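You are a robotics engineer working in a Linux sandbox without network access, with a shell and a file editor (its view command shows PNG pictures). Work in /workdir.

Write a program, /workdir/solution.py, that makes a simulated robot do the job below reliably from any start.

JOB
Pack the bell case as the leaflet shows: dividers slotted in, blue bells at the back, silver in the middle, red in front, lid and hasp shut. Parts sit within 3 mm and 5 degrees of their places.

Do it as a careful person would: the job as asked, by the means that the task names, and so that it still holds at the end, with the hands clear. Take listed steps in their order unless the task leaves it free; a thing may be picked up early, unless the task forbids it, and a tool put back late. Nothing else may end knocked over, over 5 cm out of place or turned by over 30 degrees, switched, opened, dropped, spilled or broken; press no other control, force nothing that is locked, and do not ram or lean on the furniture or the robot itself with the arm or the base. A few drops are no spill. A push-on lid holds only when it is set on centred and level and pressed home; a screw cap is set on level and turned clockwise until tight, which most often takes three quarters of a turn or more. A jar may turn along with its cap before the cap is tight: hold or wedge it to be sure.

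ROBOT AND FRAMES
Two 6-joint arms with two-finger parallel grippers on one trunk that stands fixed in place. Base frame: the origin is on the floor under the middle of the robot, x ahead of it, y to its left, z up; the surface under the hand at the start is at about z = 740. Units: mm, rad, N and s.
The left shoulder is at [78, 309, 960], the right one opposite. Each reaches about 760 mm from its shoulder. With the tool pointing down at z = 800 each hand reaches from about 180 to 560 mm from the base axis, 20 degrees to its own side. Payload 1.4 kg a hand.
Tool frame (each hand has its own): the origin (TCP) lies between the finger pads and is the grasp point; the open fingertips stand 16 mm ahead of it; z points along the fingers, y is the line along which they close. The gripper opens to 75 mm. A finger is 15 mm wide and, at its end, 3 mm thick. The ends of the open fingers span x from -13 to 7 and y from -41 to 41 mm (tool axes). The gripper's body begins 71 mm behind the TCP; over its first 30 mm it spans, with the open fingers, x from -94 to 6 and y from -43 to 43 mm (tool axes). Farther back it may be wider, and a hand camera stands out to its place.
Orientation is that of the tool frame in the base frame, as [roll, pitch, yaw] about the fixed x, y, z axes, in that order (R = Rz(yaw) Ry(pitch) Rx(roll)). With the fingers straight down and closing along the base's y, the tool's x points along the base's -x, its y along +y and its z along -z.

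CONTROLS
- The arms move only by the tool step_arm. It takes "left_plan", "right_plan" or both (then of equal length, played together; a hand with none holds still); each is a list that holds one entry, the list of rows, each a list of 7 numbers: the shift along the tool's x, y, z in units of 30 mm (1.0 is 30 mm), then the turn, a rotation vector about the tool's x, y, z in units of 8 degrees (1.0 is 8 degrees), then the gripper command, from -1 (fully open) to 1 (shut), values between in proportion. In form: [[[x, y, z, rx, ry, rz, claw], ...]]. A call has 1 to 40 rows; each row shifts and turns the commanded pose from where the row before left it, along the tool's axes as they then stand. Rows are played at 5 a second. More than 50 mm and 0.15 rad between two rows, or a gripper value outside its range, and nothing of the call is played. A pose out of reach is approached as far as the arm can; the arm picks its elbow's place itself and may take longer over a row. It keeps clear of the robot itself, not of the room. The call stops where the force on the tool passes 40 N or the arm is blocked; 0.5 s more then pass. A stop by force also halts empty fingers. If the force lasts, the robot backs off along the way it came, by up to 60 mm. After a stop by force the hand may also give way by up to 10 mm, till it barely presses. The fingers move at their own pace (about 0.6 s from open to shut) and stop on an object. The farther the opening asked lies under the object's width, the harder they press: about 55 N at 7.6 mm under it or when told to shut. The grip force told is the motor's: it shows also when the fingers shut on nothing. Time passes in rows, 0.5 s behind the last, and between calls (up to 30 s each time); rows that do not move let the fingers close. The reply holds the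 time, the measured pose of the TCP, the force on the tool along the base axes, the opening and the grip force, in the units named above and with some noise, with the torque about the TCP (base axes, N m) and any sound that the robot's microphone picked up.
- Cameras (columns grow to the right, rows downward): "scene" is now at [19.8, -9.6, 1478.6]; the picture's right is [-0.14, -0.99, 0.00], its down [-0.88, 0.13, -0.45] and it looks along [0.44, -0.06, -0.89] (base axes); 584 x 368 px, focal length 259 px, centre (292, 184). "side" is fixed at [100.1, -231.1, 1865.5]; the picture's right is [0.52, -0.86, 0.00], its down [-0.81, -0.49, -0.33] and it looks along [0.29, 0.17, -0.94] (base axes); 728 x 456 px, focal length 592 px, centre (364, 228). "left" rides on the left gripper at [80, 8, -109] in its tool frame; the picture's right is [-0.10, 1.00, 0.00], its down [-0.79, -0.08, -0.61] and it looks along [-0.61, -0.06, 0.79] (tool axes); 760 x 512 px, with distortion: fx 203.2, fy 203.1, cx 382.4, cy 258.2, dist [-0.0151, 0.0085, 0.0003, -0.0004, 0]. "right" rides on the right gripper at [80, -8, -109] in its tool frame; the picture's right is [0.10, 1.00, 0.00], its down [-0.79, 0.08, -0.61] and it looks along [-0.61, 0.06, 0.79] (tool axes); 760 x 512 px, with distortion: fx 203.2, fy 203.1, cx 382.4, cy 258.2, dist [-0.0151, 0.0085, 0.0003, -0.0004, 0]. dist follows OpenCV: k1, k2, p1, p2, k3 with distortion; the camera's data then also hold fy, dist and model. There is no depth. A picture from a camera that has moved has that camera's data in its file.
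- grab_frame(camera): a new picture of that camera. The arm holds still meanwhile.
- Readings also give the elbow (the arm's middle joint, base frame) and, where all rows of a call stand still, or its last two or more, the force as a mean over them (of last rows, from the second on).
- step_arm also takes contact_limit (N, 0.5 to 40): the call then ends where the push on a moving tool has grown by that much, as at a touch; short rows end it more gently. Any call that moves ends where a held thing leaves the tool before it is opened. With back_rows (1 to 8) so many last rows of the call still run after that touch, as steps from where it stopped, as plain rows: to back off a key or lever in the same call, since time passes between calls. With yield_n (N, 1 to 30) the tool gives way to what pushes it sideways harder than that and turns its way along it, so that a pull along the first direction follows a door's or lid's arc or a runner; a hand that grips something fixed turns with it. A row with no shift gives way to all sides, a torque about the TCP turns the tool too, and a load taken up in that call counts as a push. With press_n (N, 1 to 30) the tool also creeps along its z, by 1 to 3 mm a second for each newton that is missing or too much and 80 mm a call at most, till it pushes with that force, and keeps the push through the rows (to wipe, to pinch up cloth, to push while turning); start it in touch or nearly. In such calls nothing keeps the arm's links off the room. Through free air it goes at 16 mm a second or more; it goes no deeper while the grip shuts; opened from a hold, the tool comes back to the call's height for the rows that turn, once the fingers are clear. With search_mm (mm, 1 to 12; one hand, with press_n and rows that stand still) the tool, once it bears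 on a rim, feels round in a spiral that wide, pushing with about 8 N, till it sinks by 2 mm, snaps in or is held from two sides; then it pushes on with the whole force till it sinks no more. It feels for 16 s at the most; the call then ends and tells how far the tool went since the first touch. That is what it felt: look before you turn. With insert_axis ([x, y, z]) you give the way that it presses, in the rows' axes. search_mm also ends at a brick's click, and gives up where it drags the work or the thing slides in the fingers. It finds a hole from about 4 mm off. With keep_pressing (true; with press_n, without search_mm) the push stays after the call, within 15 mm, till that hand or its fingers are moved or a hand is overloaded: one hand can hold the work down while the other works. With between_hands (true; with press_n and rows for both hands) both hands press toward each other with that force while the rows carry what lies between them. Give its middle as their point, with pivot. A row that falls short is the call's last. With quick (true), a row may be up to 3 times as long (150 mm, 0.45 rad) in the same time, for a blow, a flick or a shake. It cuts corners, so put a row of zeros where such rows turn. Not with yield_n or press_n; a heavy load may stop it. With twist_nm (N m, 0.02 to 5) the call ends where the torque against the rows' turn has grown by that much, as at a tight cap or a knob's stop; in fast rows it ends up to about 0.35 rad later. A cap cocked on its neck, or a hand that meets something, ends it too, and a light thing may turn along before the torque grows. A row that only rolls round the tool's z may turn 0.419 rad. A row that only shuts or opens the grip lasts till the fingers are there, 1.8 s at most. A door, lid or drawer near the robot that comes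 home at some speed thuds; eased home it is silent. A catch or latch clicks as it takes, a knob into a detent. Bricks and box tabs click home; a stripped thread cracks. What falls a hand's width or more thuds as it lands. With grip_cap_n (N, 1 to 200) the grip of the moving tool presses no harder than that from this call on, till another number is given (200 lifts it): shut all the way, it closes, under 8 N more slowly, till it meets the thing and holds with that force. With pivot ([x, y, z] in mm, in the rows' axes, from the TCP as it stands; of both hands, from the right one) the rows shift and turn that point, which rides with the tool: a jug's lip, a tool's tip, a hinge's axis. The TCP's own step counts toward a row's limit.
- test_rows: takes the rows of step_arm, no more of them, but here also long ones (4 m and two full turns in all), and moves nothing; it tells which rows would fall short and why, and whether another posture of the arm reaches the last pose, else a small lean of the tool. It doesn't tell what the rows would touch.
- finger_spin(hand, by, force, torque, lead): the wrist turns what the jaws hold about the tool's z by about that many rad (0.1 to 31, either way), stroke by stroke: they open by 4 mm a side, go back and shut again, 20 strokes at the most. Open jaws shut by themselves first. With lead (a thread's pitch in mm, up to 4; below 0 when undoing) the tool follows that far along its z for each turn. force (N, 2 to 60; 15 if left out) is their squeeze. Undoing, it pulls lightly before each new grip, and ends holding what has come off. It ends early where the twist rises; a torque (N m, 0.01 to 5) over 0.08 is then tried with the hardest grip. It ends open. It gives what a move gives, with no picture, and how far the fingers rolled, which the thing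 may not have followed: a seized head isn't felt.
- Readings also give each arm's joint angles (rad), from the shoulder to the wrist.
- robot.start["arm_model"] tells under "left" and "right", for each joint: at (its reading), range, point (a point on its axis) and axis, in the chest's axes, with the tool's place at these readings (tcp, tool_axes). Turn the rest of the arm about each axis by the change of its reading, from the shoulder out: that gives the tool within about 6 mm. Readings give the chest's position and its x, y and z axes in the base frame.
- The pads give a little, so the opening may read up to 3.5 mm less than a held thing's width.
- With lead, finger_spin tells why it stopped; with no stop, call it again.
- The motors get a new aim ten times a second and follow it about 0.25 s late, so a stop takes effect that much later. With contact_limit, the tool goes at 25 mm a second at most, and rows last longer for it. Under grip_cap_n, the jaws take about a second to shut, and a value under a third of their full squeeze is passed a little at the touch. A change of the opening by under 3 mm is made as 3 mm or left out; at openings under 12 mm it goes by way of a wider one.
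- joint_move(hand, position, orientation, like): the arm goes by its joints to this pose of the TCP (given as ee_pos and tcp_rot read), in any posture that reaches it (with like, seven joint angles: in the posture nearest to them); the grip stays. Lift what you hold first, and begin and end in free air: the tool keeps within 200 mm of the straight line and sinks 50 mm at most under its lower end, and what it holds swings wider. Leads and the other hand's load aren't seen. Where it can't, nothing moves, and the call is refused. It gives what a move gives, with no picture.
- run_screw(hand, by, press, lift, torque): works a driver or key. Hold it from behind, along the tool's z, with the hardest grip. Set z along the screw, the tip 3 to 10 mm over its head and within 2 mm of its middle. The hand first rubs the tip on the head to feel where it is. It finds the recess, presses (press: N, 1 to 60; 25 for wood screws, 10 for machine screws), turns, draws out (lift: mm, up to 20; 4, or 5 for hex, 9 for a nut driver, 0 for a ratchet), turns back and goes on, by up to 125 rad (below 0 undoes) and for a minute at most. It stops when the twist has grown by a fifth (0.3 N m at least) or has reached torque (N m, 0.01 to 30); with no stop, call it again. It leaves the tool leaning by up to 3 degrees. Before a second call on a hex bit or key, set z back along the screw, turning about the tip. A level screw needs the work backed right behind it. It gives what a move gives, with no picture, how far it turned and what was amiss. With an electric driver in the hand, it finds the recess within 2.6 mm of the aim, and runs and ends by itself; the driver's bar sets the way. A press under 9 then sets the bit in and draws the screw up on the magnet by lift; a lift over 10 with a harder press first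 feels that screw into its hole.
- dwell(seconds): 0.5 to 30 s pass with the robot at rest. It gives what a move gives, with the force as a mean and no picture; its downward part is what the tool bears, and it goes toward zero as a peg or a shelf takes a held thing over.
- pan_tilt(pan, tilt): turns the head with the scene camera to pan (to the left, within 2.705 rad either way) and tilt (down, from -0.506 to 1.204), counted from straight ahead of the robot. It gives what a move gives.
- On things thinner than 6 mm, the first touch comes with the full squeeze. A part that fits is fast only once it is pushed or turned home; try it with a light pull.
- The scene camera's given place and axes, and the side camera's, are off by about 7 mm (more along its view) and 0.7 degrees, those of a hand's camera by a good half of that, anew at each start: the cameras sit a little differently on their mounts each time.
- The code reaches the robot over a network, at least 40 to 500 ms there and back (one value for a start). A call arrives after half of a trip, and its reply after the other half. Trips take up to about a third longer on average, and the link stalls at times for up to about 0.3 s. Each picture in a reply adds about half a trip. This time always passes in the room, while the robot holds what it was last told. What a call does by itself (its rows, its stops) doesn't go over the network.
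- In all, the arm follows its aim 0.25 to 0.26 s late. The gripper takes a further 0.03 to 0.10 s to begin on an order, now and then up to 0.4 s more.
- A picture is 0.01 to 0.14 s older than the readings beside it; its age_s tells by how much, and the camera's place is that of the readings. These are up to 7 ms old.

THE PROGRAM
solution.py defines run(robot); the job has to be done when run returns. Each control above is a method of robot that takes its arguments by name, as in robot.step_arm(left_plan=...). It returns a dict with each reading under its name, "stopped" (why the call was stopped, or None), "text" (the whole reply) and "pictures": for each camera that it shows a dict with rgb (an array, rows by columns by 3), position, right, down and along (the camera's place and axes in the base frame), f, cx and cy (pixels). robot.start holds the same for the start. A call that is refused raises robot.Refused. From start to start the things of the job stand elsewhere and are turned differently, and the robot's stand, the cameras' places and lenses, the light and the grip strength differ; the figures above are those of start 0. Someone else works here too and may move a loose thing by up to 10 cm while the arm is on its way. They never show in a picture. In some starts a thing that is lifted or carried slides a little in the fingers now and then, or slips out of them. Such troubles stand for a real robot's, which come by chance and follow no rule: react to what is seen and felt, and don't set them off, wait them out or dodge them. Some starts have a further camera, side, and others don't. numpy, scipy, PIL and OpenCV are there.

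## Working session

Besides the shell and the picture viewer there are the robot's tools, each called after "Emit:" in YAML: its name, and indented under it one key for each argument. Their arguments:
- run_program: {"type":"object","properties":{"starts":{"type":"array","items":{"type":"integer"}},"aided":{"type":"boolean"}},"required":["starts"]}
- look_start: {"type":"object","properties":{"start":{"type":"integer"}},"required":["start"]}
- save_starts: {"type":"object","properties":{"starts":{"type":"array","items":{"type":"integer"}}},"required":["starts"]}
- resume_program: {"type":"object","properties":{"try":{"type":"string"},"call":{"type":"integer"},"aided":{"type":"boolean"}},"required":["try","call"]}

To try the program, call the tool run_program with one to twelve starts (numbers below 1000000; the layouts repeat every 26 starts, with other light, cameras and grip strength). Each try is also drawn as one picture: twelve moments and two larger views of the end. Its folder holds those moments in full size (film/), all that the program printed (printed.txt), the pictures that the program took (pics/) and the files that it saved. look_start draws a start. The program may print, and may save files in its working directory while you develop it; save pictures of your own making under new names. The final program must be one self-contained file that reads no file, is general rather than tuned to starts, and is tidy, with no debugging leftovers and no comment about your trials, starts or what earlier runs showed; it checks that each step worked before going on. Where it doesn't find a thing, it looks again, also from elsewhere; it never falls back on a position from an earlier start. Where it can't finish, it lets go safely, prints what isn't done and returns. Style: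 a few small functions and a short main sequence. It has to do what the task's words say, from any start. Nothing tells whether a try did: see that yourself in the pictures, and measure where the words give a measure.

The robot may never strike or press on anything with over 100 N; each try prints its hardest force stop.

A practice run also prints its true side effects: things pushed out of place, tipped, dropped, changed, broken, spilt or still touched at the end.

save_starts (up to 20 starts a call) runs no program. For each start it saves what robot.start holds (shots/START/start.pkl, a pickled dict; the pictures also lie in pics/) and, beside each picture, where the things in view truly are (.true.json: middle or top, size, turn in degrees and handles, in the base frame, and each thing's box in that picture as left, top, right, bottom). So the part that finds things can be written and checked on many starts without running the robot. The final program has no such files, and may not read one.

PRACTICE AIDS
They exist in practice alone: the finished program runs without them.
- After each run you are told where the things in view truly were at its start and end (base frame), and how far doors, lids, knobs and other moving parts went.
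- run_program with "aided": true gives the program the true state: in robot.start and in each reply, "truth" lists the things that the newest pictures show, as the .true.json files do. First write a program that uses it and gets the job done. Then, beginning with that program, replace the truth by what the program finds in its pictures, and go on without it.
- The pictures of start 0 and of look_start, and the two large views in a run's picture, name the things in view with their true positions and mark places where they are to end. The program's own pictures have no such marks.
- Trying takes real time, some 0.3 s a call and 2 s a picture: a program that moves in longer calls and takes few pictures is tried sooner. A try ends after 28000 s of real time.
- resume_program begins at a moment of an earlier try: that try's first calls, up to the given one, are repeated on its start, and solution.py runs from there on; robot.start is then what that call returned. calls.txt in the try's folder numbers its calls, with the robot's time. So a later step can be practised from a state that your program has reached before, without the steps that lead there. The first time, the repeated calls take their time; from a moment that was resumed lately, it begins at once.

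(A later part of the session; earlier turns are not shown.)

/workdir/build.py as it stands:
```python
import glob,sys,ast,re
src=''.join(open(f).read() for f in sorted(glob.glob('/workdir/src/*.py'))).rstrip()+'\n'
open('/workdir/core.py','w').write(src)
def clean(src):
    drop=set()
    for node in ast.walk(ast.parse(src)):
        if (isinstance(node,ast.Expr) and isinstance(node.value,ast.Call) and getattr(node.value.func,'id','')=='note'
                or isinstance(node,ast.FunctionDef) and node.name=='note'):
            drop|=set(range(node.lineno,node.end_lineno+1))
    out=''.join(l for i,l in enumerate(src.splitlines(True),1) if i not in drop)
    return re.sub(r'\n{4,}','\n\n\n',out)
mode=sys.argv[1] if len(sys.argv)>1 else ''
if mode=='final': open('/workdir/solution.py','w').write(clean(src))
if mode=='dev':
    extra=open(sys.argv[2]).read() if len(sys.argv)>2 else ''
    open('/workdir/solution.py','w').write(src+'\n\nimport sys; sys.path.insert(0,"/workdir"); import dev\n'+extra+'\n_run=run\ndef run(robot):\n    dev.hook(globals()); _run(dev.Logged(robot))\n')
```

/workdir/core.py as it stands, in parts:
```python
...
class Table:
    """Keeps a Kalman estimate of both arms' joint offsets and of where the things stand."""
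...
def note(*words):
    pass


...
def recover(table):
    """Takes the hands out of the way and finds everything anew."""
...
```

Emit:
run_program:
  starts: [60,61,62,63,64,65,66,67,68,69,70,71]

```text
start 60: the program ran to its end; ended at 909 s after 635 calls; force stops 0; side effects: none; picture: runs/044_start60/film.png
truly, at the start (base frame, mm): bell case middle [461.0, 29.0, 768.0], turned -99.0 degrees; long divider middle [508.0, 318.0, 767.0], turned -97.0 degrees; short divider middle [428.0, 328.0, 767.0], turned -97.0 degrees; long divider middle [468.0, 323.0, 767.0], turned -97.0 degrees; short divider middle [389.0, 333.0, 767.0], turned -97.0 degrees; blue souvenir bell middle [519.0, -220.0, 788.0], turned 91.0 degrees; blue souvenir bell middle [371.0, -299.0, 788.0], turned 91.0 degrees; blue souvenir bell middle [442.0, -147.0, 788.0], turned 91.0 degrees; silver souvenir bell middle [358.0, -140.0, 788.0], turned 114.0 degrees; silver souvenir bell middle [521.0, -295.0, 788.0], turned 91.0 degrees; silver souvenir bell middle [444.0, -222.0, 788.0], turned 91.0 degrees; red souvenir bell middle [446.0, -297.0, 788.0], turned 91.0 degrees; red souvenir bell middle [517.0, -145.0, 788.0], turned 91.0 degrees; red souvenir bell middle [369.0, -224.0, 788.0], turned 91.0 degrees; divider tray middle [448.0, 326.0, 753.0], turned -97.0 degrees; souvenir bell tray middle [444.0, -222.0, 747.0], turned -89.0 degrees
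truly, at the end (base frame, mm): bell case middle [461.0, 29.0, 768.0], turned -99.0 degrees; long divider middle [491.0, 24.0, 769.0], turned 81.0 degrees; short divider middle [460.0, -1.0, 769.0], turned 171.0 degrees; long divider middle [439.0, 32.0, 769.0], turned 81.0 degrees; short divider middle [470.0, 57.0, 769.0], turned 171.0 degrees; blue souvenir bell middle [509.0, -38.0, 790.0], turned 154.0 degrees; blue souvenir bell middle [517.0, 20.0, 790.0], turned 95.0 degrees; blue souvenir bell middle [525.0, 77.0, 790.0], turned 118.0 degrees; silver souvenir bell middle [465.0, 28.0, 790.0], turned 118.0 degrees; silver souvenir bell middle [455.0, -30.0, 790.0], turned 118.0 degrees; silver souvenir bell middle [474.0, 87.0, 790.0], turned 107.0 degrees; red souvenir bell middle [414.0, 36.0, 790.0], turned 118.0 degrees; red souvenir bell middle [405.0, -21.0, 790.0], turned 107.0 degrees; red souvenir bell middle [422.0, 94.0, 790.0], turned 132.0 degrees; divider tray middle [448.0, 326.0, 753.0], turned -97.0 degrees; souvenir bell tray middle [444.0, -222.0, 747.0], turned -89.0 degrees
truly, parts that move: brass hasp turns from 0 (shut) to 100 (open) degrees: 80 at the start, -0 to 80 on the way, 0 at the end; bell case lid turns from 0 (shut) to 100 (open) degrees: 100 at the start, -0 to 100 on the way, -0 at the end

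start 61: the program ran to its end; ended at 770 s after 481 calls; force stops 0; side effects: none; picture: runs/044_start61/film.png
truly, at the start (base frame, mm): bell case middle [423.0, 152.0, 768.0], turned -89.0 degrees; long divider middle [459.0, 454.0, 767.0], turned -77.0 degrees; short divider middle [381.0, 436.0, 767.0], turned -77.0 degrees; long divider middle [420.0, 445.0, 767.0], turned -77.0 degrees; short divider middle [342.0, 427.0, 767.0], turned -77.0 degrees; blue souvenir bell middle [460.0, -140.0, 788.0], turned 90.0 degrees; blue souvenir bell middle [310.0, -215.0, 788.0], turned 90.0 degrees; blue souvenir bell middle [385.0, -65.0, 788.0], turned 90.0 degrees; silver souvenir bell middle [310.0, -65.0, 788.0], turned 90.0 degrees; silver souvenir bell middle [460.0, -215.0, 788.0], turned 90.0 degrees; silver souvenir bell middle [385.0, -140.0, 788.0], turned 90.0 degrees; red souvenir bell middle [385.0, -215.0, 788.0], turned 90.0 degrees; red souvenir bell middle [460.0, -65.0, 788.0], turned 90.0 degrees; red souvenir bell middle [310.0, -140.0, 788.0], turned 90.0 degrees; brass hasp middle [557.0, 154.0, 991.0], turned to 80.0 degrees (shut 0.0, open 100.0); souvenir bell tray middle [385.0, -140.0, 747.0], turned -90.0 degrees
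truly, at the end (base frame, mm): bell case middle [423.0, 152.0, 768.0], turned -89.0 degrees; long divider middle [453.0, 153.0, 769.0], turned 91.0 degrees; short divider middle [427.0, 123.0, 769.0], turned -179.0 degrees; long divider middle [401.0, 152.0, 769.0], turned 91.0 degrees; short divider middle [426.0, 181.0, 769.0], turned -179.0 degrees; blue souvenir bell middle [480.0, 95.0, 790.0], turned 32.0 degrees; blue souvenir bell middle [479.0, 153.0, 790.0], turned 140.0 degrees; blue souvenir bell middle [479.0, 211.0, 790.0], turned 127.0 degrees; silver souvenir bell middle [429.0, 93.0, 790.0], turned 114.0 degrees; silver souvenir bell middle [427.0, 152.0, 790.0], turned 92.0 degrees; red souvenir bell middle [376.0, 151.0, 790.0], turned 117.0 degrees; red souvenir bell middle [376.0, 93.0, 790.0], turned 116.0 degrees; red souvenir bell middle [374.0, 210.0, 790.0], turned 104.0 degrees; divider tray middle [400.0, 441.0, 753.0], turned -77.0 degrees; brass hasp middle [339.0, 151.0, 783.0], turned to 0.0 degrees (shut 0.0, open 100.0); bell case lid middle [427.0, 152.0, 828.0], turned to -0.0 degrees (shut 0.0, open 100.0)
truly, parts that move: brass hasp turns from 0 (shut) to 100 (open) degrees: 80 at the start, -0 to 80.1 on the way, 0 at the end; bell case lid turns from 0 (shut) to 100 (open) degrees: 100 at the start, -0 to 100 on the way, -0 at the end

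start 62: the program ran to its end; ended at 795 s after 528 calls; force stops 0; side effects: none; picture: runs/044_start62/film.png
truly, at the start (base frame, mm): bell case middle [454.0, 16.0, 768.0], turned -82.0 degrees; long divider middle [518.0, 253.0, 767.0], turned -108.0 degrees; short divider middle [441.0, 277.0, 767.0], turned -108.0 degrees; long divider middle [480.0, 265.0, 767.0], turned -108.0 degrees; short divider middle [403.0, 289.0, 767.0], turned -108.0 degrees; blue souvenir bell middle [510.0, -290.0, 788.0], turned 90.0 degrees; blue souvenir bell middle [360.0, -365.0, 788.0], turned 90.0 degrees; blue souvenir bell middle [435.0, -215.0, 788.0], turned 90.0 degrees; silver souvenir bell middle [360.0, -215.0, 788.0], turned 90.0 degrees; silver souvenir bell middle [510.0, -365.0, 788.0], turned 90.0 degrees; silver souvenir bell middle [435.0, -290.0, 788.0], turned 90.0 degrees; red souvenir bell middle [435.0, -365.0, 788.0], turned 90.0 degrees; red souvenir bell middle [510.0, -215.0, 788.0], turned 90.0 degrees; red souvenir bell middle [360.0, -290.0, 788.0], turned 90.0 degrees; divider tray middle [460.0, 271.0, 753.0], turned -108.0 degrees; souvenir bell tray middle [435.0, -290.0, 747.0], turned -90.0 degrees
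truly, at the end (base frame, mm): bell case middle [455.0, 16.0, 768.0], turned -82.0 degrees; long divider middle [484.0, 20.0, 769.0], turned 98.0 degrees; short divider middle [462.0, -12.0, 769.0], turned -172.0 degrees; long divider middle [432.0, 14.0, 769.0], turned 98.0 degrees; short divider middle [454.0, 46.0, 769.0], turned -172.0 degrees; blue souvenir bell middle [518.0, -34.0, 790.0], turned 173.0 degrees; blue souvenir bell middle [510.0, 24.0, 790.0], turned 126.0 degrees; blue souvenir bell middle [502.0, 81.0, 790.0], turned 100.0 degrees; silver souvenir bell middle [450.0, 74.0, 790.0], turned 113.0 degrees; silver souvenir bell middle [466.0, -42.0, 790.0], turned -157.0 degrees; silver souvenir bell middle [458.0, 17.0, 790.0], turned 143.0 degrees; red souvenir bell middle [407.0, 10.0, 790.0], turned 149.0 degrees; red souvenir bell middle [414.0, -47.0, 790.0], turned 112.0 degrees; red souvenir bell middle [399.0, 68.0, 790.0], turned 93.0 degrees; souvenir bell tray middle [435.0, -290.0, 747.0], turned -90.0 degrees; divider tray middle [459.0, 272.0, 753.0], turned -108.0 degrees
truly, parts that move: bell case lid turns from 0 (shut) to 100 (open) degrees: 100 at the start, -0 to 100 on the way, -0 at the end; brass hasp turns from 0 (shut) to 100 (open) degrees: 80 at the start, 0.7 to 80 on the way, 0.7 at the end

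start 63: the program ran to its end; ended at 893 s after 534 calls; force stops 0; side effects: none; picture: runs/044_start63/film.png
truly, at the start (base frame, mm): bell case middle [455.0, 49.0, 768.0], turned -111.0 degrees; long divider middle [444.0, 299.0, 767.0], turned -89.0 degrees; short divider middle [364.0, 298.0, 767.0], turned -89.0 degrees; long divider middle [404.0, 298.0, 767.0], turned -89.0 degrees; short divider middle [324.0, 297.0, 767.0], turned -89.0 degrees; blue souvenir bell middle [471.0, -222.0, 788.0], turned 25.0 degrees; blue souvenir bell middle [317.0, -315.0, 788.0], turned 91.0 degrees; blue souvenir bell middle [389.0, -163.0, 788.0], turned 91.0 degrees; silver souvenir bell middle [314.0, -165.0, 788.0], turned 91.0 degrees; silver souvenir bell middle [467.0, -312.0, 788.0], turned 91.0 degrees; silver souvenir bell middle [391.0, -238.0, 788.0], turned 91.0 degrees; red souvenir bell middle [403.0, -328.0, 788.0], turned -64.0 degrees; red souvenir bell middle [464.0, -162.0, 788.0], turned 91.0 degrees; red souvenir bell middle [316.0, -240.0, 788.0], turned 91.0 degrees; brass hasp middle [581.0, 2.0, 991.0], turned to 80.0 degrees (shut 0.0, open 100.0); bell case lid middle [584.0, 0.0, 877.0], turned to 100.0 degrees (shut 0.0, open 100.0)
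truly, at the end (base frame, mm): bell case middle [455.0, 49.0, 768.0], turned -111.0 degrees; long divider middle [483.0, 38.0, 769.0], turned 69.0 degrees; short divider middle [449.0, 20.0, 769.0], turned -21.0 degrees; long divider middle [434.0, 57.0, 769.0], turned -111.0 degrees; short divider middle [469.0, 75.0, 769.0], turned -21.0 degrees; blue souvenir bell middle [489.0, -25.0, 790.0], turned 63.0 degrees; blue souvenir bell middle [509.0, 30.0, 790.0], turned 140.0 degrees; blue souvenir bell middle [528.0, 83.0, 790.0], turned 128.0 degrees; silver souvenir bell middle [459.0, 48.0, 790.0], turned 78.0 degrees; silver souvenir bell middle [438.0, -8.0, 790.0], turned 105.0 degrees; silver souvenir bell middle [480.0, 103.0, 790.0], turned 130.0 degrees; red souvenir bell middle [409.0, 67.0, 790.0], turned -54.0 degrees; red souvenir bell middle [389.0, 13.0, 790.0], turned 127.0 degrees; red souvenir bell middle [431.0, 121.0, 790.0], turned 93.0 degrees; divider tray middle [384.0, 298.0, 753.0], turned -89.0 degrees; souvenir bell tray middle [391.0, -238.0, 747.0], turned -89.0 degrees
truly, parts that move: brass hasp turns from 0 (shut) to 100 (open) degrees: 80 at the start, -0 to 80.1 on the way, 0 at the end; bell case lid turns from 0 (shut) to 100 (open) degrees: 100 at the start, -0 to 100 on the way, -0 at the end
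Trouble: stopped in row 8 (left hand): the held thing left the tool; the commanded pose is now the measured one

start 64: the program ran to its end; ended at 613 s after 300 calls; force stops 0; side effects: none; picture: runs/044_start64/film.png
truly, at the start (base frame, mm): bell case middle [506.0, 139.0, 768.0], turned -76.0 degrees; long divider middle [497.0, 394.0, 767.0], turned -86.0 degrees; short divider middle [417.0, 389.0, 767.0], turned -86.0 degrees; long divider middle [457.0, 391.0, 767.0], turned -86.0 degrees; short divider middle [377.0, 386.0, 767.0], turned -86.0 degrees; blue souvenir bell middle [510.0, -140.0, 788.0], turned 90.0 degrees; blue souvenir bell middle [360.0, -215.0, 788.0], turned 90.0 degrees; blue souvenir bell middle [435.0, -65.0, 788.0], turned 90.0 degrees; silver souvenir bell middle [360.0, -65.0, 788.0], turned 90.0 degrees; silver souvenir bell middle [510.0, -215.0, 788.0], turned 90.0 degrees; silver souvenir bell middle [435.0, -140.0, 788.0], turned 90.0 degrees; red souvenir bell middle [435.0, -215.0, 788.0], turned 90.0 degrees; red souvenir bell middle [510.0, -65.0, 788.0], turned 90.0 degrees; red souvenir bell middle [360.0, -140.0, 788.0], turned 90.0 degrees; brass hasp middle [636.0, 173.0, 991.0], turned to 80.0 degrees (shut 0.0, open 100.0); bell case lid middle [639.0, 174.0, 877.0], turned to 100.0 degrees (shut 0.0, open 100.0)
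truly, at the end (base frame, mm): bell case middle [506.0, 139.0, 768.0], turned -76.0 degrees; long divider middle [535.0, 147.0, 769.0], turned 104.0 degrees; short divider middle [516.0, 111.0, 769.0], turned -166.0 degrees; long divider middle [484.0, 134.0, 769.0], turned 104.0 degrees; short divider middle [503.0, 169.0, 769.0], turned -166.0 degrees; blue souvenir bell middle [511.0, -138.0, 788.0], turned 86.0 degrees; blue souvenir bell middle [559.0, 153.0, 790.0], turned 154.0 degrees; blue souvenir bell middle [546.0, 209.0, 790.0], turned 142.0 degrees; silver souvenir bell middle [360.0, -65.0, 788.0], turned 90.0 degrees; silver souvenir bell middle [510.0, -215.0, 788.0], turned 90.0 degrees; silver souvenir bell middle [435.0, -140.0, 788.0], turned 90.0 degrees; red souvenir bell middle [435.0, -215.0, 788.0], turned 90.0 degrees; red souvenir bell middle [510.0, -65.0, 788.0], turned 90.0 degrees; red souvenir bell middle [360.0, -140.0, 788.0], turned 90.0 degrees; divider tray middle [437.0, 390.0, 753.0], turned -87.0 degrees; souvenir bell tray middle [435.0, -140.0, 747.0], turned -90.0 degrees
truly, parts that move: brass hasp turns from 0 (shut) to 100 (open) degrees: 80 at the start, 80 to 80 on the way, 80 at the end; bell case lid turns from 0 (shut) to 100 (open) degrees: 100 at the start, 100 to 100 on the way, 100 at the end
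Trouble: the tray is not where it was
Trouble: the tray is not where it was
Trouble: the tray is not where it was
Trouble: the tray is not where it was
Trouble: the tray is not where it was
Trouble: the tray is not where it was
Not done: blue bell, silver bell, silver bell, silver bell, red bell, red bell, red bell, lid, hasp

start 65: the program ran to its end; ended at 862 s after 560 calls; force stops 0; side effects: none; picture: runs/044_start65/film.png
truly, at the start (base frame, mm): bell case middle [477.0, 63.0, 768.0], turned -91.0 degrees; long divider middle [497.0, 312.0, 767.0], turned -119.0 degrees; short divider middle [427.0, 351.0, 767.0], turned -119.0 degrees; long divider middle [462.0, 331.0, 767.0], turned -119.0 degrees; short divider middle [392.0, 370.0, 767.0], turned -119.0 degrees; blue souvenir bell middle [510.0, -240.0, 788.0], turned 90.0 degrees; blue souvenir bell middle [360.0, -315.0, 788.0], turned 90.0 degrees; blue souvenir bell middle [435.0, -165.0, 788.0], turned 90.0 degrees; silver souvenir bell middle [360.0, -165.0, 788.0], turned 90.0 degrees; silver souvenir bell middle [510.0, -315.0, 788.0], turned 90.0 degrees; silver souvenir bell middle [435.0, -240.0, 788.0], turned 90.0 degrees; red souvenir bell middle [435.0, -315.0, 788.0], turned 90.0 degrees; red souvenir bell middle [506.0, -178.0, 788.0], turned 49.0 degrees; red souvenir bell middle [360.0, -240.0, 788.0], turned 90.0 degrees; divider tray middle [445.0, 341.0, 753.0], turned -119.0 degrees; souvenir bell tray middle [435.0, -240.0, 747.0], turned -90.0 degrees
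truly, at the end (base frame, mm): bell case middle [477.0, 63.0, 768.0], turned -92.0 degrees; long divider middle [507.0, 62.0, 769.0], turned 88.0 degrees; short divider middle [480.0, 34.0, 769.0], turned 178.0 degrees; long divider middle [455.0, 64.0, 769.0], turned 88.0 degrees; short divider middle [482.0, 92.0, 769.0], turned 178.0 degrees; blue souvenir bell middle [532.0, 3.0, 790.0], turned 14.0 degrees; blue souvenir bell middle [533.0, 62.0, 790.0], turned 112.0 degrees; blue souvenir bell middle [536.0, 120.0, 790.0], turned 124.0 degrees; silver souvenir bell middle [484.0, 123.0, 790.0], turned 102.0 degrees; silver souvenir bell middle [480.0, 4.0, 790.0], turned 125.0 degrees; silver souvenir bell middle [482.0, 64.0, 790.0], turned 115.0 degrees; red souvenir bell middle [428.0, 6.0, 790.0], turned 126.0 degrees; red souvenir bell middle [429.0, 66.0, 790.0], turned 81.0 degrees; red souvenir bell middle [431.0, 123.0, 790.0], turned 126.0 degrees; divider tray middle [436.0, 346.0, 753.0], turned -120.0 degrees; souvenir bell tray middle [435.0, -240.0, 747.0], turned -90.0 degrees
truly, parts that move: bell case lid turns from 0 (shut) to 100 (open) degrees: 100 at the start, -0 to 100 on the way, -0 at the end; brass hasp turns from 0 (shut) to 100 (open) degrees: 80 at the start, -0 to 80.1 on the way, -0 at the end
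Trouble: stopped in row 7 (right hand): the held thing left the tool; the commanded pose is now the measured one

start 66: the program ran to its end; ended at 789 s after 530 calls; force stops 0; side effects: none; picture: runs/044_start66/film.png
truly, at the start (base frame, mm): bell case middle [441.0, -25.0, 768.0], turned -106.0 degrees; long divider middle [460.0, 242.0, 767.0], turned -94.0 degrees; short divider middle [380.0, 247.0, 767.0], turned -94.0 degrees; long divider middle [420.0, 245.0, 767.0], turned -94.0 degrees; short divider middle [340.0, 250.0, 767.0], turned -94.0 degrees; blue souvenir bell middle [466.0, -279.0, 788.0], turned 95.0 degrees; blue souvenir bell middle [323.0, -367.0, 788.0], turned 95.0 degrees; blue souvenir bell middle [385.0, -211.0, 788.0], turned 95.0 degrees; silver souvenir bell middle [310.0, -217.0, 788.0], turned 95.0 degrees; silver souvenir bell middle [473.0, -354.0, 788.0], turned 95.0 degrees; silver souvenir bell middle [392.0, -286.0, 788.0], turned 95.0 degrees; red souvenir bell middle [398.0, -360.0, 788.0], turned 95.0 degrees; red souvenir bell middle [460.0, -204.0, 788.0], turned 95.0 degrees; red souvenir bell middle [317.0, -292.0, 788.0], turned 95.0 degrees; brass hasp middle [570.0, -62.0, 991.0], turned to 80.0 degrees (shut 0.0, open 100.0); bell case lid middle [574.0, -63.0, 877.0], turned to 100.0 degrees (shut 0.0, open 100.0)
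truly, at the end (base frame, mm): bell case middle [441.0, -25.0, 768.0], turned -106.0 degrees; long divider middle [471.0, -33.0, 769.0], turned -106.0 degrees; short divider middle [437.0, -54.0, 769.0], turned -16.0 degrees; long divider middle [420.0, -18.0, 769.0], turned -106.0 degrees; short divider middle [453.0, 2.0, 769.0], turned -16.0 degrees; blue souvenir bell middle [479.0, -96.0, 790.0], turned 139.0 degrees; blue souvenir bell middle [512.0, 15.0, 790.0], turned 139.0 degrees; blue souvenir bell middle [494.0, -39.0, 790.0], turned 55.0 degrees; silver souvenir bell middle [446.0, -26.0, 790.0], turned 57.0 degrees; silver souvenir bell middle [429.0, -82.0, 790.0], turned 116.0 degrees; silver souvenir bell middle [461.0, 31.0, 790.0], turned 144.0 degrees; red souvenir bell middle [410.0, 44.0, 790.0], turned 154.0 degrees; red souvenir bell middle [379.0, -67.0, 790.0], turned 100.0 degrees; red souvenir bell middle [394.0, -11.0, 790.0], turned 120.0 degrees; souvenir bell tray middle [392.0, -286.0, 747.0], turned -85.0 degrees; divider tray middle [400.0, 246.0, 753.0], turned -94.0 degrees
truly, parts that move: brass hasp turns from 0 (shut) to 100 (open) degrees: 80 at the start, -0 to 80.2 on the way, 0 at the end; bell case lid turns from 0 (shut) to 100 (open) degrees: 100 at the start, -0 to 100 on the way, -0 at the end

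start 67: the program ran to its end; ended at 969 s after 556 calls; force stops 0; side effects: none; picture: runs/044_start67/film.png
truly, at the start (base frame, mm): bell case middle [426.0, 119.0, 768.0], turned -85.0 degrees; long divider middle [472.0, 400.0, 767.0], turned -100.0 degrees; short divider middle [393.0, 413.0, 767.0], turned -100.0 degrees; long divider middle [433.0, 407.0, 767.0], turned -100.0 degrees; short divider middle [354.0, 420.0, 767.0], turned -100.0 degrees; blue souvenir bell middle [456.0, -127.0, 788.0], turned 90.0 degrees; blue souvenir bell middle [306.0, -203.0, 788.0], turned 90.0 degrees; blue souvenir bell middle [380.0, -53.0, 788.0], turned 90.0 degrees; silver souvenir bell middle [305.0, -53.0, 788.0], turned 90.0 degrees; silver souvenir bell middle [456.0, -202.0, 788.0], turned 90.0 degrees; silver souvenir bell middle [381.0, -128.0, 788.0], turned 90.0 degrees; red souvenir bell middle [381.0, -203.0, 788.0], turned 90.0 degrees; red souvenir bell middle [455.0, -52.0, 788.0], turned 90.0 degrees; red souvenir bell middle [306.0, -128.0, 788.0], turned 90.0 degrees; brass hasp middle [560.0, 130.0, 991.0], turned to 80.0 degrees (shut 0.0, open 100.0); bell case lid middle [564.0, 130.0, 877.0], turned to 100.0 degrees (shut 0.0, open 100.0)
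truly, at the end (base frame, mm): bell case middle [426.0, 119.0, 768.0], turned -85.0 degrees; long divider middle [456.0, 122.0, 769.0], turned 95.0 degrees; short divider middle [432.0, 90.0, 769.0], turned -175.0 degrees; long divider middle [404.0, 118.0, 769.0], turned 95.0 degrees; short divider middle [427.0, 149.0, 769.0], turned -175.0 degrees; blue souvenir bell middle [487.0, 66.0, 790.0], turned 130.0 degrees; blue souvenir bell middle [479.0, 182.0, 790.0], turned 143.0 degrees; blue souvenir bell middle [482.0, 124.0, 790.0], turned 132.0 degrees; silver souvenir bell middle [435.0, 60.0, 790.0], turned 81.0 degrees; silver souvenir bell middle [431.0, 120.0, 790.0], turned 106.0 degrees; silver souvenir bell middle [426.0, 179.0, 790.0], turned 131.0 degrees; red souvenir bell middle [379.0, 114.0, 790.0], turned 116.0 degrees; red souvenir bell middle [383.0, 56.0, 790.0], turned 117.0 degrees; red souvenir bell middle [373.0, 173.0, 790.0], turned 70.0 degrees; divider tray middle [407.0, 412.0, 753.0], turned -100.0 degrees; souvenir bell tray middle [381.0, -128.0, 747.0], turned -90.0 degrees
truly, parts that move: brass hasp turns from 0 (shut) to 100 (open) degrees: 80 at the start, -0 to 80.2 on the way, -0 at the end; bell case lid turns from 0 (shut) to 100 (open) degrees: 100 at the start, -0 to 100 on the way, -0 at the end

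start 68: the program ran to its end; ended at 844 s after 493 calls; force stops 0; side effects: none; picture: runs/044_start68/film.png
truly, at the start (base frame, mm): bell case middle [455.0, 61.0, 768.0], turned -67.0 degrees; long divider middle [466.0, 355.0, 767.0], turned -73.0 degrees; short divider middle [390.0, 331.0, 767.0], turned -73.0 degrees; long divider middle [428.0, 343.0, 767.0], turned -73.0 degrees; short divider middle [352.0, 319.0, 767.0], turned -73.0 degrees; blue souvenir bell middle [460.0, -240.0, 788.0], turned 90.0 degrees; blue souvenir bell middle [310.0, -315.0, 788.0], turned 90.0 degrees; blue souvenir bell middle [385.0, -165.0, 788.0], turned 90.0 degrees; silver souvenir bell middle [310.0, -165.0, 788.0], turned 90.0 degrees; silver souvenir bell middle [460.0, -315.0, 788.0], turned 90.0 degrees; silver souvenir bell middle [385.0, -240.0, 788.0], turned 90.0 degrees; red souvenir bell middle [384.0, -324.0, 788.0], turned 93.0 degrees; red souvenir bell middle [460.0, -165.0, 788.0], turned 90.0 degrees; red souvenir bell middle [310.0, -240.0, 788.0], turned 90.0 degrees; brass hasp middle [578.0, 114.0, 991.0], turned to 80.0 degrees (shut 0.0, open 100.0); bell case lid middle [582.0, 116.0, 877.0], turned to 100.0 degrees (shut 0.0, open 100.0)
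truly, at the end (base frame, mm): bell case middle [456.0, 61.0, 768.0], turned -67.0 degrees; long divider middle [435.0, 52.0, 769.0], turned -67.0 degrees; short divider middle [471.0, 36.0, 769.0], turned 23.0 degrees; long divider middle [484.0, 72.0, 769.0], turned -67.0 degrees; short divider middle [448.0, 89.0, 769.0], turned 23.0 degrees; blue souvenir bell middle [531.0, 30.0, 790.0], turned 52.0 degrees; blue souvenir bell middle [508.0, 83.0, 790.0], turned 77.0 degrees; blue souvenir bell middle [485.0, 138.0, 790.0], turned 148.0 degrees; silver souvenir bell middle [483.0, 9.0, 790.0], turned 82.0 degrees; silver souvenir bell middle [460.0, 63.0, 790.0], turned 148.0 degrees; silver souvenir bell middle [437.0, 117.0, 790.0], turned 125.0 degrees; red souvenir bell middle [412.0, 42.0, 790.0], turned 151.0 degrees; red souvenir bell middle [435.0, -11.0, 790.0], turned 134.0 degrees; red souvenir bell middle [389.0, 95.0, 790.0], turned 89.0 degrees; divider tray middle [407.0, 337.0, 753.0], turned -73.0 degrees; souvenir bell tray middle [385.0, -240.0, 747.0], turned -90.0 degrees
truly, parts that move: brass hasp turns from 0 (shut) to 100 (open) degrees: 80 at the start, -0 to 80.1 on the way, -0 at the end; bell case lid turns from 0 (shut) to 100 (open) degrees: 100 at the start, -0 to 100 on the way, -0 at the end

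start 69: the program ran to its end; ended at 965 s after 489 calls; force stops 0; side effects: none; picture: runs/044_start69/film.png
truly, at the start (base frame, mm): bell case middle [447.0, 153.0, 768.0], turned -90.0 degrees; long divider middle [508.0, 424.0, 767.0], turned -78.0 degrees; short divider middle [430.0, 407.0, 767.0], turned -78.0 degrees; long divider middle [469.0, 415.0, 767.0], turned -78.0 degrees; short divider middle [391.0, 399.0, 767.0], turned -78.0 degrees; blue souvenir bell middle [519.0, -141.0, 788.0], turned 87.0 degrees; blue souvenir bell middle [366.0, -209.0, 788.0], turned 87.0 degrees; blue souvenir bell middle [447.0, -63.0, 788.0], turned 87.0 degrees; silver souvenir bell middle [372.0, -59.0, 788.0], turned 87.0 degrees; silver souvenir bell middle [515.0, -216.0, 788.0], turned 87.0 degrees; silver souvenir bell middle [444.0, -138.0, 788.0], turned 87.0 degrees; red souvenir bell middle [441.0, -213.0, 788.0], turned 87.0 degrees; red souvenir bell middle [522.0, -66.0, 788.0], turned 87.0 degrees; red souvenir bell middle [369.0, -134.0, 788.0], turned 87.0 degrees; brass hasp middle [582.0, 154.0, 991.0], turned to 80.0 degrees (shut 0.0, open 100.0); bell case lid middle [585.0, 154.0, 877.0], turned to 100.0 degrees (shut 0.0, open 100.0)
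truly, at the end (base frame, mm): bell case middle [448.0, 153.0, 768.0], turned -90.0 degrees; long divider middle [478.0, 153.0, 769.0], turned 90.0 degrees; short divider middle [451.0, 124.0, 769.0], turned -180.0 degrees; long divider middle [425.0, 153.0, 769.0], turned 90.0 degrees; short divider middle [451.0, 182.0, 769.0], turned -180.0 degrees; blue souvenir bell middle [505.0, 95.0, 790.0], turned 173.0 degrees; blue souvenir bell middle [503.0, 153.0, 790.0], turned 137.0 degrees; blue souvenir bell middle [503.0, 212.0, 790.0], turned 113.0 degrees; silver souvenir bell middle [451.0, 212.0, 790.0], turned 114.0 degrees; silver souvenir bell middle [452.0, 95.0, 790.0], turned 112.0 degrees; silver souvenir bell middle [452.0, 153.0, 790.0], turned 102.0 degrees; red souvenir bell middle [400.0, 153.0, 790.0], turned 129.0 degrees; red souvenir bell middle [400.0, 95.0, 790.0], turned 112.0 degrees; red souvenir bell middle [399.0, 211.0, 790.0], turned 102.0 degrees; divider tray middle [445.0, 410.0, 753.0], turned -78.0 degrees; brass hasp middle [363.0, 153.0, 783.0], turned to -0.0 degrees (shut 0.0, open 100.0)
truly, parts that move: brass hasp turns from 0 (shut) to 100 (open) degrees: 80 at the start, -0 to 80.1 on the way, -0 at the end; bell case lid turns from 0 (shut) to 100 (open) degrees: 100 at the start, -0 to 100 on the way, -0 at the end

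start 70: the program ran to its end; ended at 1103 s after 573 calls; force stops 0; side effects: none; picture: runs/044_start70/film.png
truly, at the start (base frame, mm): bell case middle [476.0, 93.0, 768.0], turned -77.0 degrees; long divider middle [518.0, 415.0, 767.0], turned -76.0 degrees; short divider middle [441.0, 395.0, 767.0], turned -76.0 degrees; long divider middle [480.0, 405.0, 767.0], turned -76.0 degrees; short divider middle [402.0, 386.0, 767.0], turned -76.0 degrees; blue souvenir bell middle [509.0, -185.0, 788.0], turned 88.0 degrees; blue souvenir bell middle [357.0, -255.0, 788.0], turned 88.0 degrees; blue souvenir bell middle [437.0, -108.0, 788.0], turned 88.0 degrees; silver souvenir bell middle [362.0, -105.0, 788.0], turned 88.0 degrees; silver souvenir bell middle [507.0, -260.0, 788.0], turned 88.0 degrees; silver souvenir bell middle [434.0, -183.0, 788.0], turned 88.0 degrees; red souvenir bell middle [432.0, -257.0, 788.0], turned 88.0 degrees; red souvenir bell middle [512.0, -110.0, 788.0], turned 88.0 degrees; red souvenir bell middle [359.0, -180.0, 788.0], turned 88.0 degrees; divider tray middle [460.0, 400.0, 753.0], turned -76.0 degrees; souvenir bell tray middle [434.0, -183.0, 747.0], turned -92.0 degrees
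truly, at the end (base frame, mm): bell case middle [476.0, 93.0, 768.0], turned -78.0 degrees; long divider middle [506.0, 99.0, 769.0], turned 102.0 degrees; short divider middle [487.0, 65.0, 769.0], turned -168.0 degrees; long divider middle [455.0, 88.0, 769.0], turned 102.0 degrees; short divider middle [474.0, 122.0, 769.0], turned -168.0 degrees; blue souvenir bell middle [545.0, 49.0, 790.0], turned 178.0 degrees; blue souvenir bell middle [531.0, 105.0, 790.0], turned 148.0 degrees; blue souvenir bell middle [518.0, 162.0, 790.0], turned 137.0 degrees; silver souvenir bell middle [466.0, 151.0, 790.0], turned 111.0 degrees; silver souvenir bell middle [481.0, 93.0, 790.0], turned 105.0 degrees; silver souvenir bell middle [493.0, 37.0, 790.0], turned 115.0 degrees; red souvenir bell middle [442.0, 26.0, 790.0], turned 126.0 degrees; red souvenir bell middle [417.0, 139.0, 790.0], turned 114.0 degrees; red souvenir bell middle [429.0, 83.0, 790.0], turned 115.0 degrees; divider tray middle [457.0, 400.0, 753.0], turned -75.0 degrees; souvenir bell tray middle [434.0, -183.0, 747.0], turned -92.0 degrees
truly, parts that move: bell case lid turns from 0 (shut) to 100 (open) degrees: 100 at the start, -0 to 100 on the way, -0 at the end; brass hasp turns from 0 (shut) to 100 (open) degrees: 80 at the start, 0.3 to 80.1 on the way, 0.3 at the end
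Trouble: stopped in row 6 (right hand): the held thing left the tool; the commanded pose is now the measured one
Trouble: stopped in row 6 (right hand): the held thing left the tool; the commanded pose is now the measured one

start 71: the program ran to its end; ended at 983 s after 574 calls; force stops 0; side effects: none; picture: runs/044_start71/film.png
truly, at the start (base frame, mm): bell case middle [458.0, 163.0, 768.0], turned -94.0 degrees; long divider middle [521.0, 392.0, 767.0], turned -85.0 degrees; short divider middle [441.0, 385.0, 767.0], turned -85.0 degrees; long divider middle [481.0, 388.0, 767.0], turned -85.0 degrees; short divider middle [402.0, 382.0, 767.0], turned -85.0 degrees; blue souvenir bell middle [521.0, -124.0, 788.0], turned 173.0 degrees; blue souvenir bell middle [360.0, -215.0, 788.0], turned 90.0 degrees; blue souvenir bell middle [435.0, -65.0, 788.0], turned 90.0 degrees; silver souvenir bell middle [360.0, -65.0, 788.0], turned 90.0 degrees; silver souvenir bell middle [510.0, -215.0, 788.0], turned 90.0 degrees; silver souvenir bell middle [435.0, -140.0, 788.0], turned 90.0 degrees; red souvenir bell middle [448.0, -223.0, 788.0], turned -28.0 degrees; red souvenir bell middle [510.0, -65.0, 788.0], turned 90.0 degrees; red souvenir bell middle [360.0, -140.0, 788.0], turned 90.0 degrees; brass hasp middle [592.0, 154.0, 991.0], turned to 80.0 degrees (shut 0.0, open 100.0); bell case lid middle [596.0, 154.0, 877.0], turned to 100.0 degrees (shut 0.0, open 100.0)
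truly, at the end (base frame, mm): bell case middle [459.0, 165.0, 768.0], turned -95.0 degrees; long divider middle [490.0, 162.0, 769.0], turned 85.0 degrees; short divider middle [440.0, 385.0, 767.0], turned -86.0 degrees; long divider middle [482.0, 383.0, 767.0], turned -86.0 degrees; short divider middle [401.0, 382.0, 767.0], turned -86.0 degrees; blue souvenir bell middle [521.0, -124.0, 788.0], turned 173.0 degrees; blue souvenir bell middle [360.0, -215.0, 788.0], turned 90.0 degrees; blue souvenir bell middle [435.0, -65.0, 788.0], turned 90.0 degrees; silver souvenir bell middle [360.0, -65.0, 788.0], turned 90.0 degrees; silver souvenir bell middle [510.0, -215.0, 788.0], turned 90.0 degrees; silver souvenir bell middle [435.0, -140.0, 788.0], turned 90.0 degrees; red souvenir bell middle [448.0, -223.0, 788.0], turned -28.0 degrees; red souvenir bell middle [510.0, -65.0, 788.0], turned 90.0 degrees; red souvenir bell middle [360.0, -140.0, 788.0], turned 90.0 degrees; divider tray middle [461.0, 387.0, 753.0], turned -86.0 degrees; souvenir bell tray middle [435.0, -140.0, 747.0], turned -90.0 degrees
truly, parts that move: brass hasp turns from 0 (shut) to 100 (open) degrees: 80 at the start, 80 to 80 on the way, 80 at the end; bell case lid turns from 0 (shut) to 100 (open) degrees: 100 at the start, 100 to 100 on the way, 100 at the end
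Trouble: a divider does not find its slots
Trouble: a divider does not find its slots
Trouble: a divider does not find its slots
Trouble: a divider does not find its slots
Trouble: a divider does not find its slots
Trouble: a divider does not find its slots
Not done: long divider, short divider, short divider, blue bell, blue bell, blue bell, silver bell, silver bell, silver bell, red bell, red bell, red bell, lid, hasp
```

```bash
cd /workdir; ls runs/044_start64/pics | grep -v json | tail -50 | tr '\n' ' '; echo; tail -75 runs/044_start64/calls.txt | cut -c1-110 | head -50; cat mont.py
```

```text
123_left.png 126_left.png 128_left.png 135_left.png 140_left.png 143_left.png 145_left.png 147_left.png 153_left.png 167_left.png 170_left.png 172_left.png 179_left.png 181_left.png 183_left.png 190_left.png 193_left.png 195_left.png 197_left.png 204_left.png 208_left.png 211_left.png 218_left.png 221_left.png 225_right.png 227_right.png 234_right.png 238_right.png 240_right.png 244_right.png 252_scene.png 254_right.png 256_right.png 260_right.png 268_scene.png 270_right.png 272_right.png 276_right.png 284_scene.png 286_right.png 288_right.png 293_right.png 301_scene.png 303_right.png 305_right.png 317_right.png 324_scene.png 326_right.png 328_right.png 334_right.png 
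226 448.4 s step_arm
227 453.4 s step_arm
228 454.8 s step_arm
229 456.1 s pan_tilt
230 456.4 s grab_frame
231 464.9 s step_arm
232 465.4 s grab_frame
233 468.9 s step_arm
234 469.2 s grab_frame
235 472.0 s step_arm
236 474.0 s step_arm
237 475.3 s step_arm
238 475.6 s grab_frame
239 478.2 s step_arm
240 480.8 s step_arm
241 482.7 s step_arm
242 487.7 s step_arm
243 489.1 s step_arm
244 490.4 s pan_tilt
245 490.6 s grab_frame
246 499.0 s step_arm
247 499.2 s grab_frame
248 502.6 s step_arm
249 502.9 s grab_frame
250 505.7 s step_arm
251 507.9 s step_arm
252 509.5 s step_arm
253 510.8 s step_arm
254 511.2 s grab_frame
255 513.8 s step_arm
256 516.4 s step_arm
257 518.3 s step_arm
258 523.3 s step_arm
259 524.7 s step_arm
260 525.9 s pan_tilt
261 526.2 s grab_frame
262 534.5 s step_arm
263 534.8 s grab_frame
264 537.9 s step_arm
265 538.3 s grab_frame
266 541.2 s step_arm
267 543.1 s step_arm
268 544.5 s step_arm
269 545.9 s step_arm
270 547.3 s step_arm
271 548.6 s step_arm
272 550.0 s step_arm
273 551.4 s step_arm
274 552.9 s step_arm
275 554.3 s step_arm
import sys
from PIL import Image
# usage: mont.py out cols scale crop(l,t,r,b|-) files...
out,cols,sc,crop=sys.argv[1],int(sys.argv[2]),float(sys.argv[3]),sys.argv[4]
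ims=[Image.open(f).convert('RGB') for f in sys.argv[5:]]
if crop!='-': ims=[im.crop(tuple(map(int,crop.split(',')))) for im in ims]
ims=[im.resize((int(im.width*sc),int(im.height*sc)),Image.BICUBIC) for im in ims]
w,h=max(i.width for i in ims),max(i.height for i in ims)
M=Image.new('RGB',(w*cols,h*((len(ims)+cols-1)//cols)))
for j,im in enumerate(ims): M.paste(im,((j%cols)*w,(j//cols)*h))
M.save(out)
```

View /workdir/runs/044_start71/film.png

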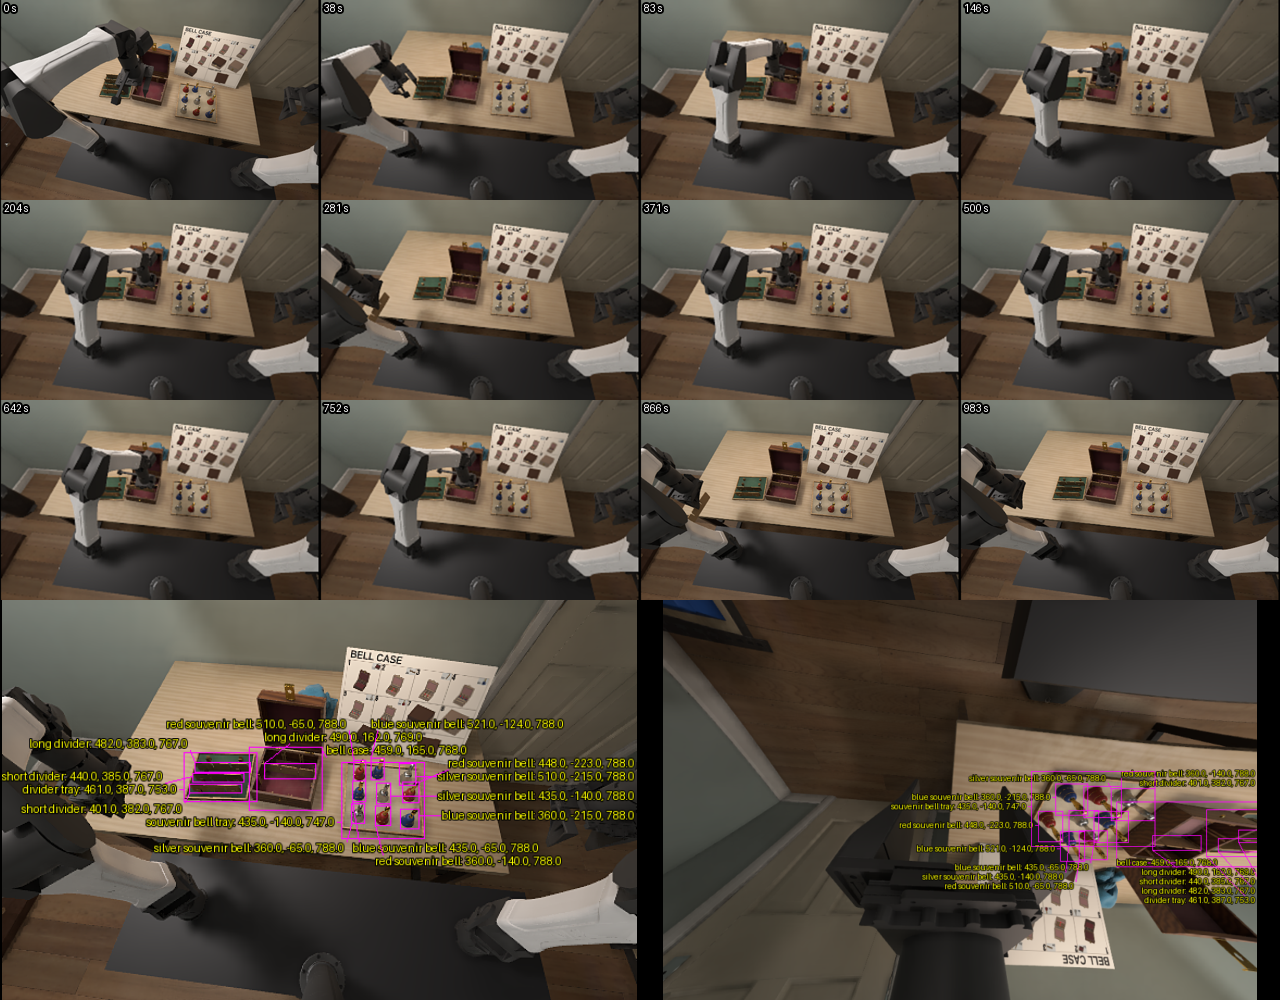

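```bash
cd /workdir && cat > x_short.py <<'E'
def run(robot):
    table = Table(robot)
    steps = [(prepare,)] + [(pack, i) for i in range(1, 8)]
    for step in steps:
        for troubles in range(3):
            try:
                if troubles: recover(table)
                step[0](table, *step[1:]); break
            except Trouble as t:
                note('TROUBLE', t); print(robot.n, t)
        else: return
E
python3 build.py dev x_short.py; python3 mont.py v/a.png 3 0.55 - runs/044_start64/pics/{225,227,234,238,240,244}_right.png
```

```text
(no output)
```

Emit:
run_program:
  starts: [64,71]
  aided: true

```text
start 64: the program ran to its end; ended at 550 s after 300 calls; force stops 0; side effects: case blue0 is still touched; picture: runs/045_start64/film.png
truly, at the start (base frame, mm): bell case middle [506.0, 139.0, 768.0], turned -76.0 degrees; long divider middle [497.0, 394.0, 767.0], turned -86.0 degrees; short divider middle [417.0, 389.0, 767.0], turned -86.0 degrees; long divider middle [457.0, 391.0, 767.0], turned -86.0 degrees; short divider middle [377.0, 386.0, 767.0], turned -86.0 degrees; blue souvenir bell middle [510.0, -140.0, 788.0], turned 90.0 degrees; blue souvenir bell middle [360.0, -215.0, 788.0], turned 90.0 degrees; blue souvenir bell middle [435.0, -65.0, 788.0], turned 90.0 degrees; silver souvenir bell middle [360.0, -65.0, 788.0], turned 90.0 degrees; silver souvenir bell middle [510.0, -215.0, 788.0], turned 90.0 degrees; silver souvenir bell middle [435.0, -140.0, 788.0], turned 90.0 degrees; red souvenir bell middle [435.0, -215.0, 788.0], turned 90.0 degrees; red souvenir bell middle [510.0, -65.0, 788.0], turned 90.0 degrees; red souvenir bell middle [360.0, -140.0, 788.0], turned 90.0 degrees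; brass hasp middle [636.0, 173.0, 991.0], turned to 80.0 degrees (shut 0.0, open 100.0); bell case lid middle [639.0, 174.0, 877.0], turned to 100.0 degrees (shut 0.0, open 100.0)
truly, at the end (base frame, mm): bell case middle [506.0, 139.0, 768.0], turned -76.0 degrees; long divider middle [535.0, 147.0, 769.0], turned 104.0 degrees; short divider middle [516.0, 112.0, 769.0], turned -166.0 degrees; long divider middle [484.0, 134.0, 769.0], turned 104.0 degrees; short divider middle [503.0, 168.0, 769.0], turned -166.0 degrees; blue souvenir bell middle [435.0, -49.0, 794.0], turned 114.0 degrees; blue souvenir bell middle [559.0, 153.0, 790.0], turned 154.0 degrees; blue souvenir bell middle [546.0, 209.0, 790.0], turned 141.0 degrees; silver souvenir bell middle [360.0, -65.0, 788.0], turned 90.0 degrees; silver souvenir bell middle [510.0, -215.0, 788.0], turned 90.0 degrees; silver souvenir bell middle [435.0, -140.0, 788.0], turned 90.0 degrees; red souvenir bell middle [435.0, -215.0, 788.0], turned 90.0 degrees; red souvenir bell middle [510.0, -65.0, 788.0], turned 90.0 degrees; red souvenir bell middle [360.0, -140.0, 788.0], turned 90.0 degrees; souvenir bell tray middle [435.0, -140.0, 747.0], turned -90.0 degrees; divider tray middle [437.0, 390.0, 753.0], turned -87.0 degrees
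truly, parts that move: brass hasp turns from 0 (shut) to 100 (open) degrees: 80 at the start, 80 to 80 on the way, 80 at the end; bell case lid turns from 0 (shut) to 100 (open) degrees: 100 at the start, 100 to 100 on the way, 100 at the end
270 the tray is not where it was
285 the tray is not where it was
300 the tray is not where it was

start 71: the program ran to its end; ended at 582 s after 317 calls; force stops 0; side effects: none; picture: runs/045_start71/film.png
truly, at the start (base frame, mm): bell case middle [458.0, 163.0, 768.0], turned -94.0 degrees; long divider middle [521.0, 392.0, 767.0], turned -85.0 degrees; short divider middle [441.0, 385.0, 767.0], turned -85.0 degrees; long divider middle [481.0, 388.0, 767.0], turned -85.0 degrees; short divider middle [402.0, 382.0, 767.0], turned -85.0 degrees; blue souvenir bell middle [521.0, -124.0, 788.0], turned 173.0 degrees; blue souvenir bell middle [360.0, -215.0, 788.0], turned 90.0 degrees; blue souvenir bell middle [435.0, -65.0, 788.0], turned 90.0 degrees; silver souvenir bell middle [360.0, -65.0, 788.0], turned 90.0 degrees; silver souvenir bell middle [510.0, -215.0, 788.0], turned 90.0 degrees; silver souvenir bell middle [435.0, -140.0, 788.0], turned 90.0 degrees; red souvenir bell middle [448.0, -223.0, 788.0], turned -28.0 degrees; red souvenir bell middle [510.0, -65.0, 788.0], turned 90.0 degrees; red souvenir bell middle [360.0, -140.0, 788.0], turned 90.0 degrees; brass hasp middle [592.0, 154.0, 991.0], turned to 80.0 degrees (shut 0.0, open 100.0); bell case lid middle [596.0, 154.0, 877.0], turned to 100.0 degrees (shut 0.0, open 100.0)
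truly, at the end (base frame, mm): bell case middle [458.0, 163.0, 768.0], turned -94.0 degrees; long divider middle [487.0, 161.0, 769.0], turned 86.0 degrees; short divider middle [459.0, 134.0, 769.0], turned 176.0 degrees; long divider middle [435.0, 165.0, 769.0], turned 86.0 degrees; short divider middle [464.0, 192.0, 769.0], turned 176.0 degrees; blue souvenir bell middle [509.0, 102.0, 790.0], turned -132.0 degrees; blue souvenir bell middle [518.0, 218.0, 790.0], turned 134.0 degrees; blue souvenir bell middle [513.0, 160.0, 790.0], turned 122.0 degrees; silver souvenir bell middle [360.0, -65.0, 788.0], turned 90.0 degrees; silver souvenir bell middle [510.0, -215.0, 788.0], turned 90.0 degrees; silver souvenir bell middle [435.0, -140.0, 788.0], turned 90.0 degrees; red souvenir bell middle [448.0, -223.0, 788.0], turned -28.0 degrees; red souvenir bell middle [510.0, -65.0, 788.0], turned 90.0 degrees; red souvenir bell middle [360.0, -140.0, 788.0], turned 90.0 degrees; bell case lid middle [596.0, 154.0, 877.0], turned to 100.0 degrees (shut 0.0, open 100.0); brass hasp middle [592.0, 154.0, 991.0], turned to 80.0 degrees (shut 0.0, open 100.0)
truly, parts that move: brass hasp turns from 0 (shut) to 100 (open) degrees: 80 at the start, 80 to 80 on the way, 80 at the end; bell case lid turns from 0 (shut) to 100 (open) degrees: 100 at the start, 100 to 100 on the way, 100 at the end
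```

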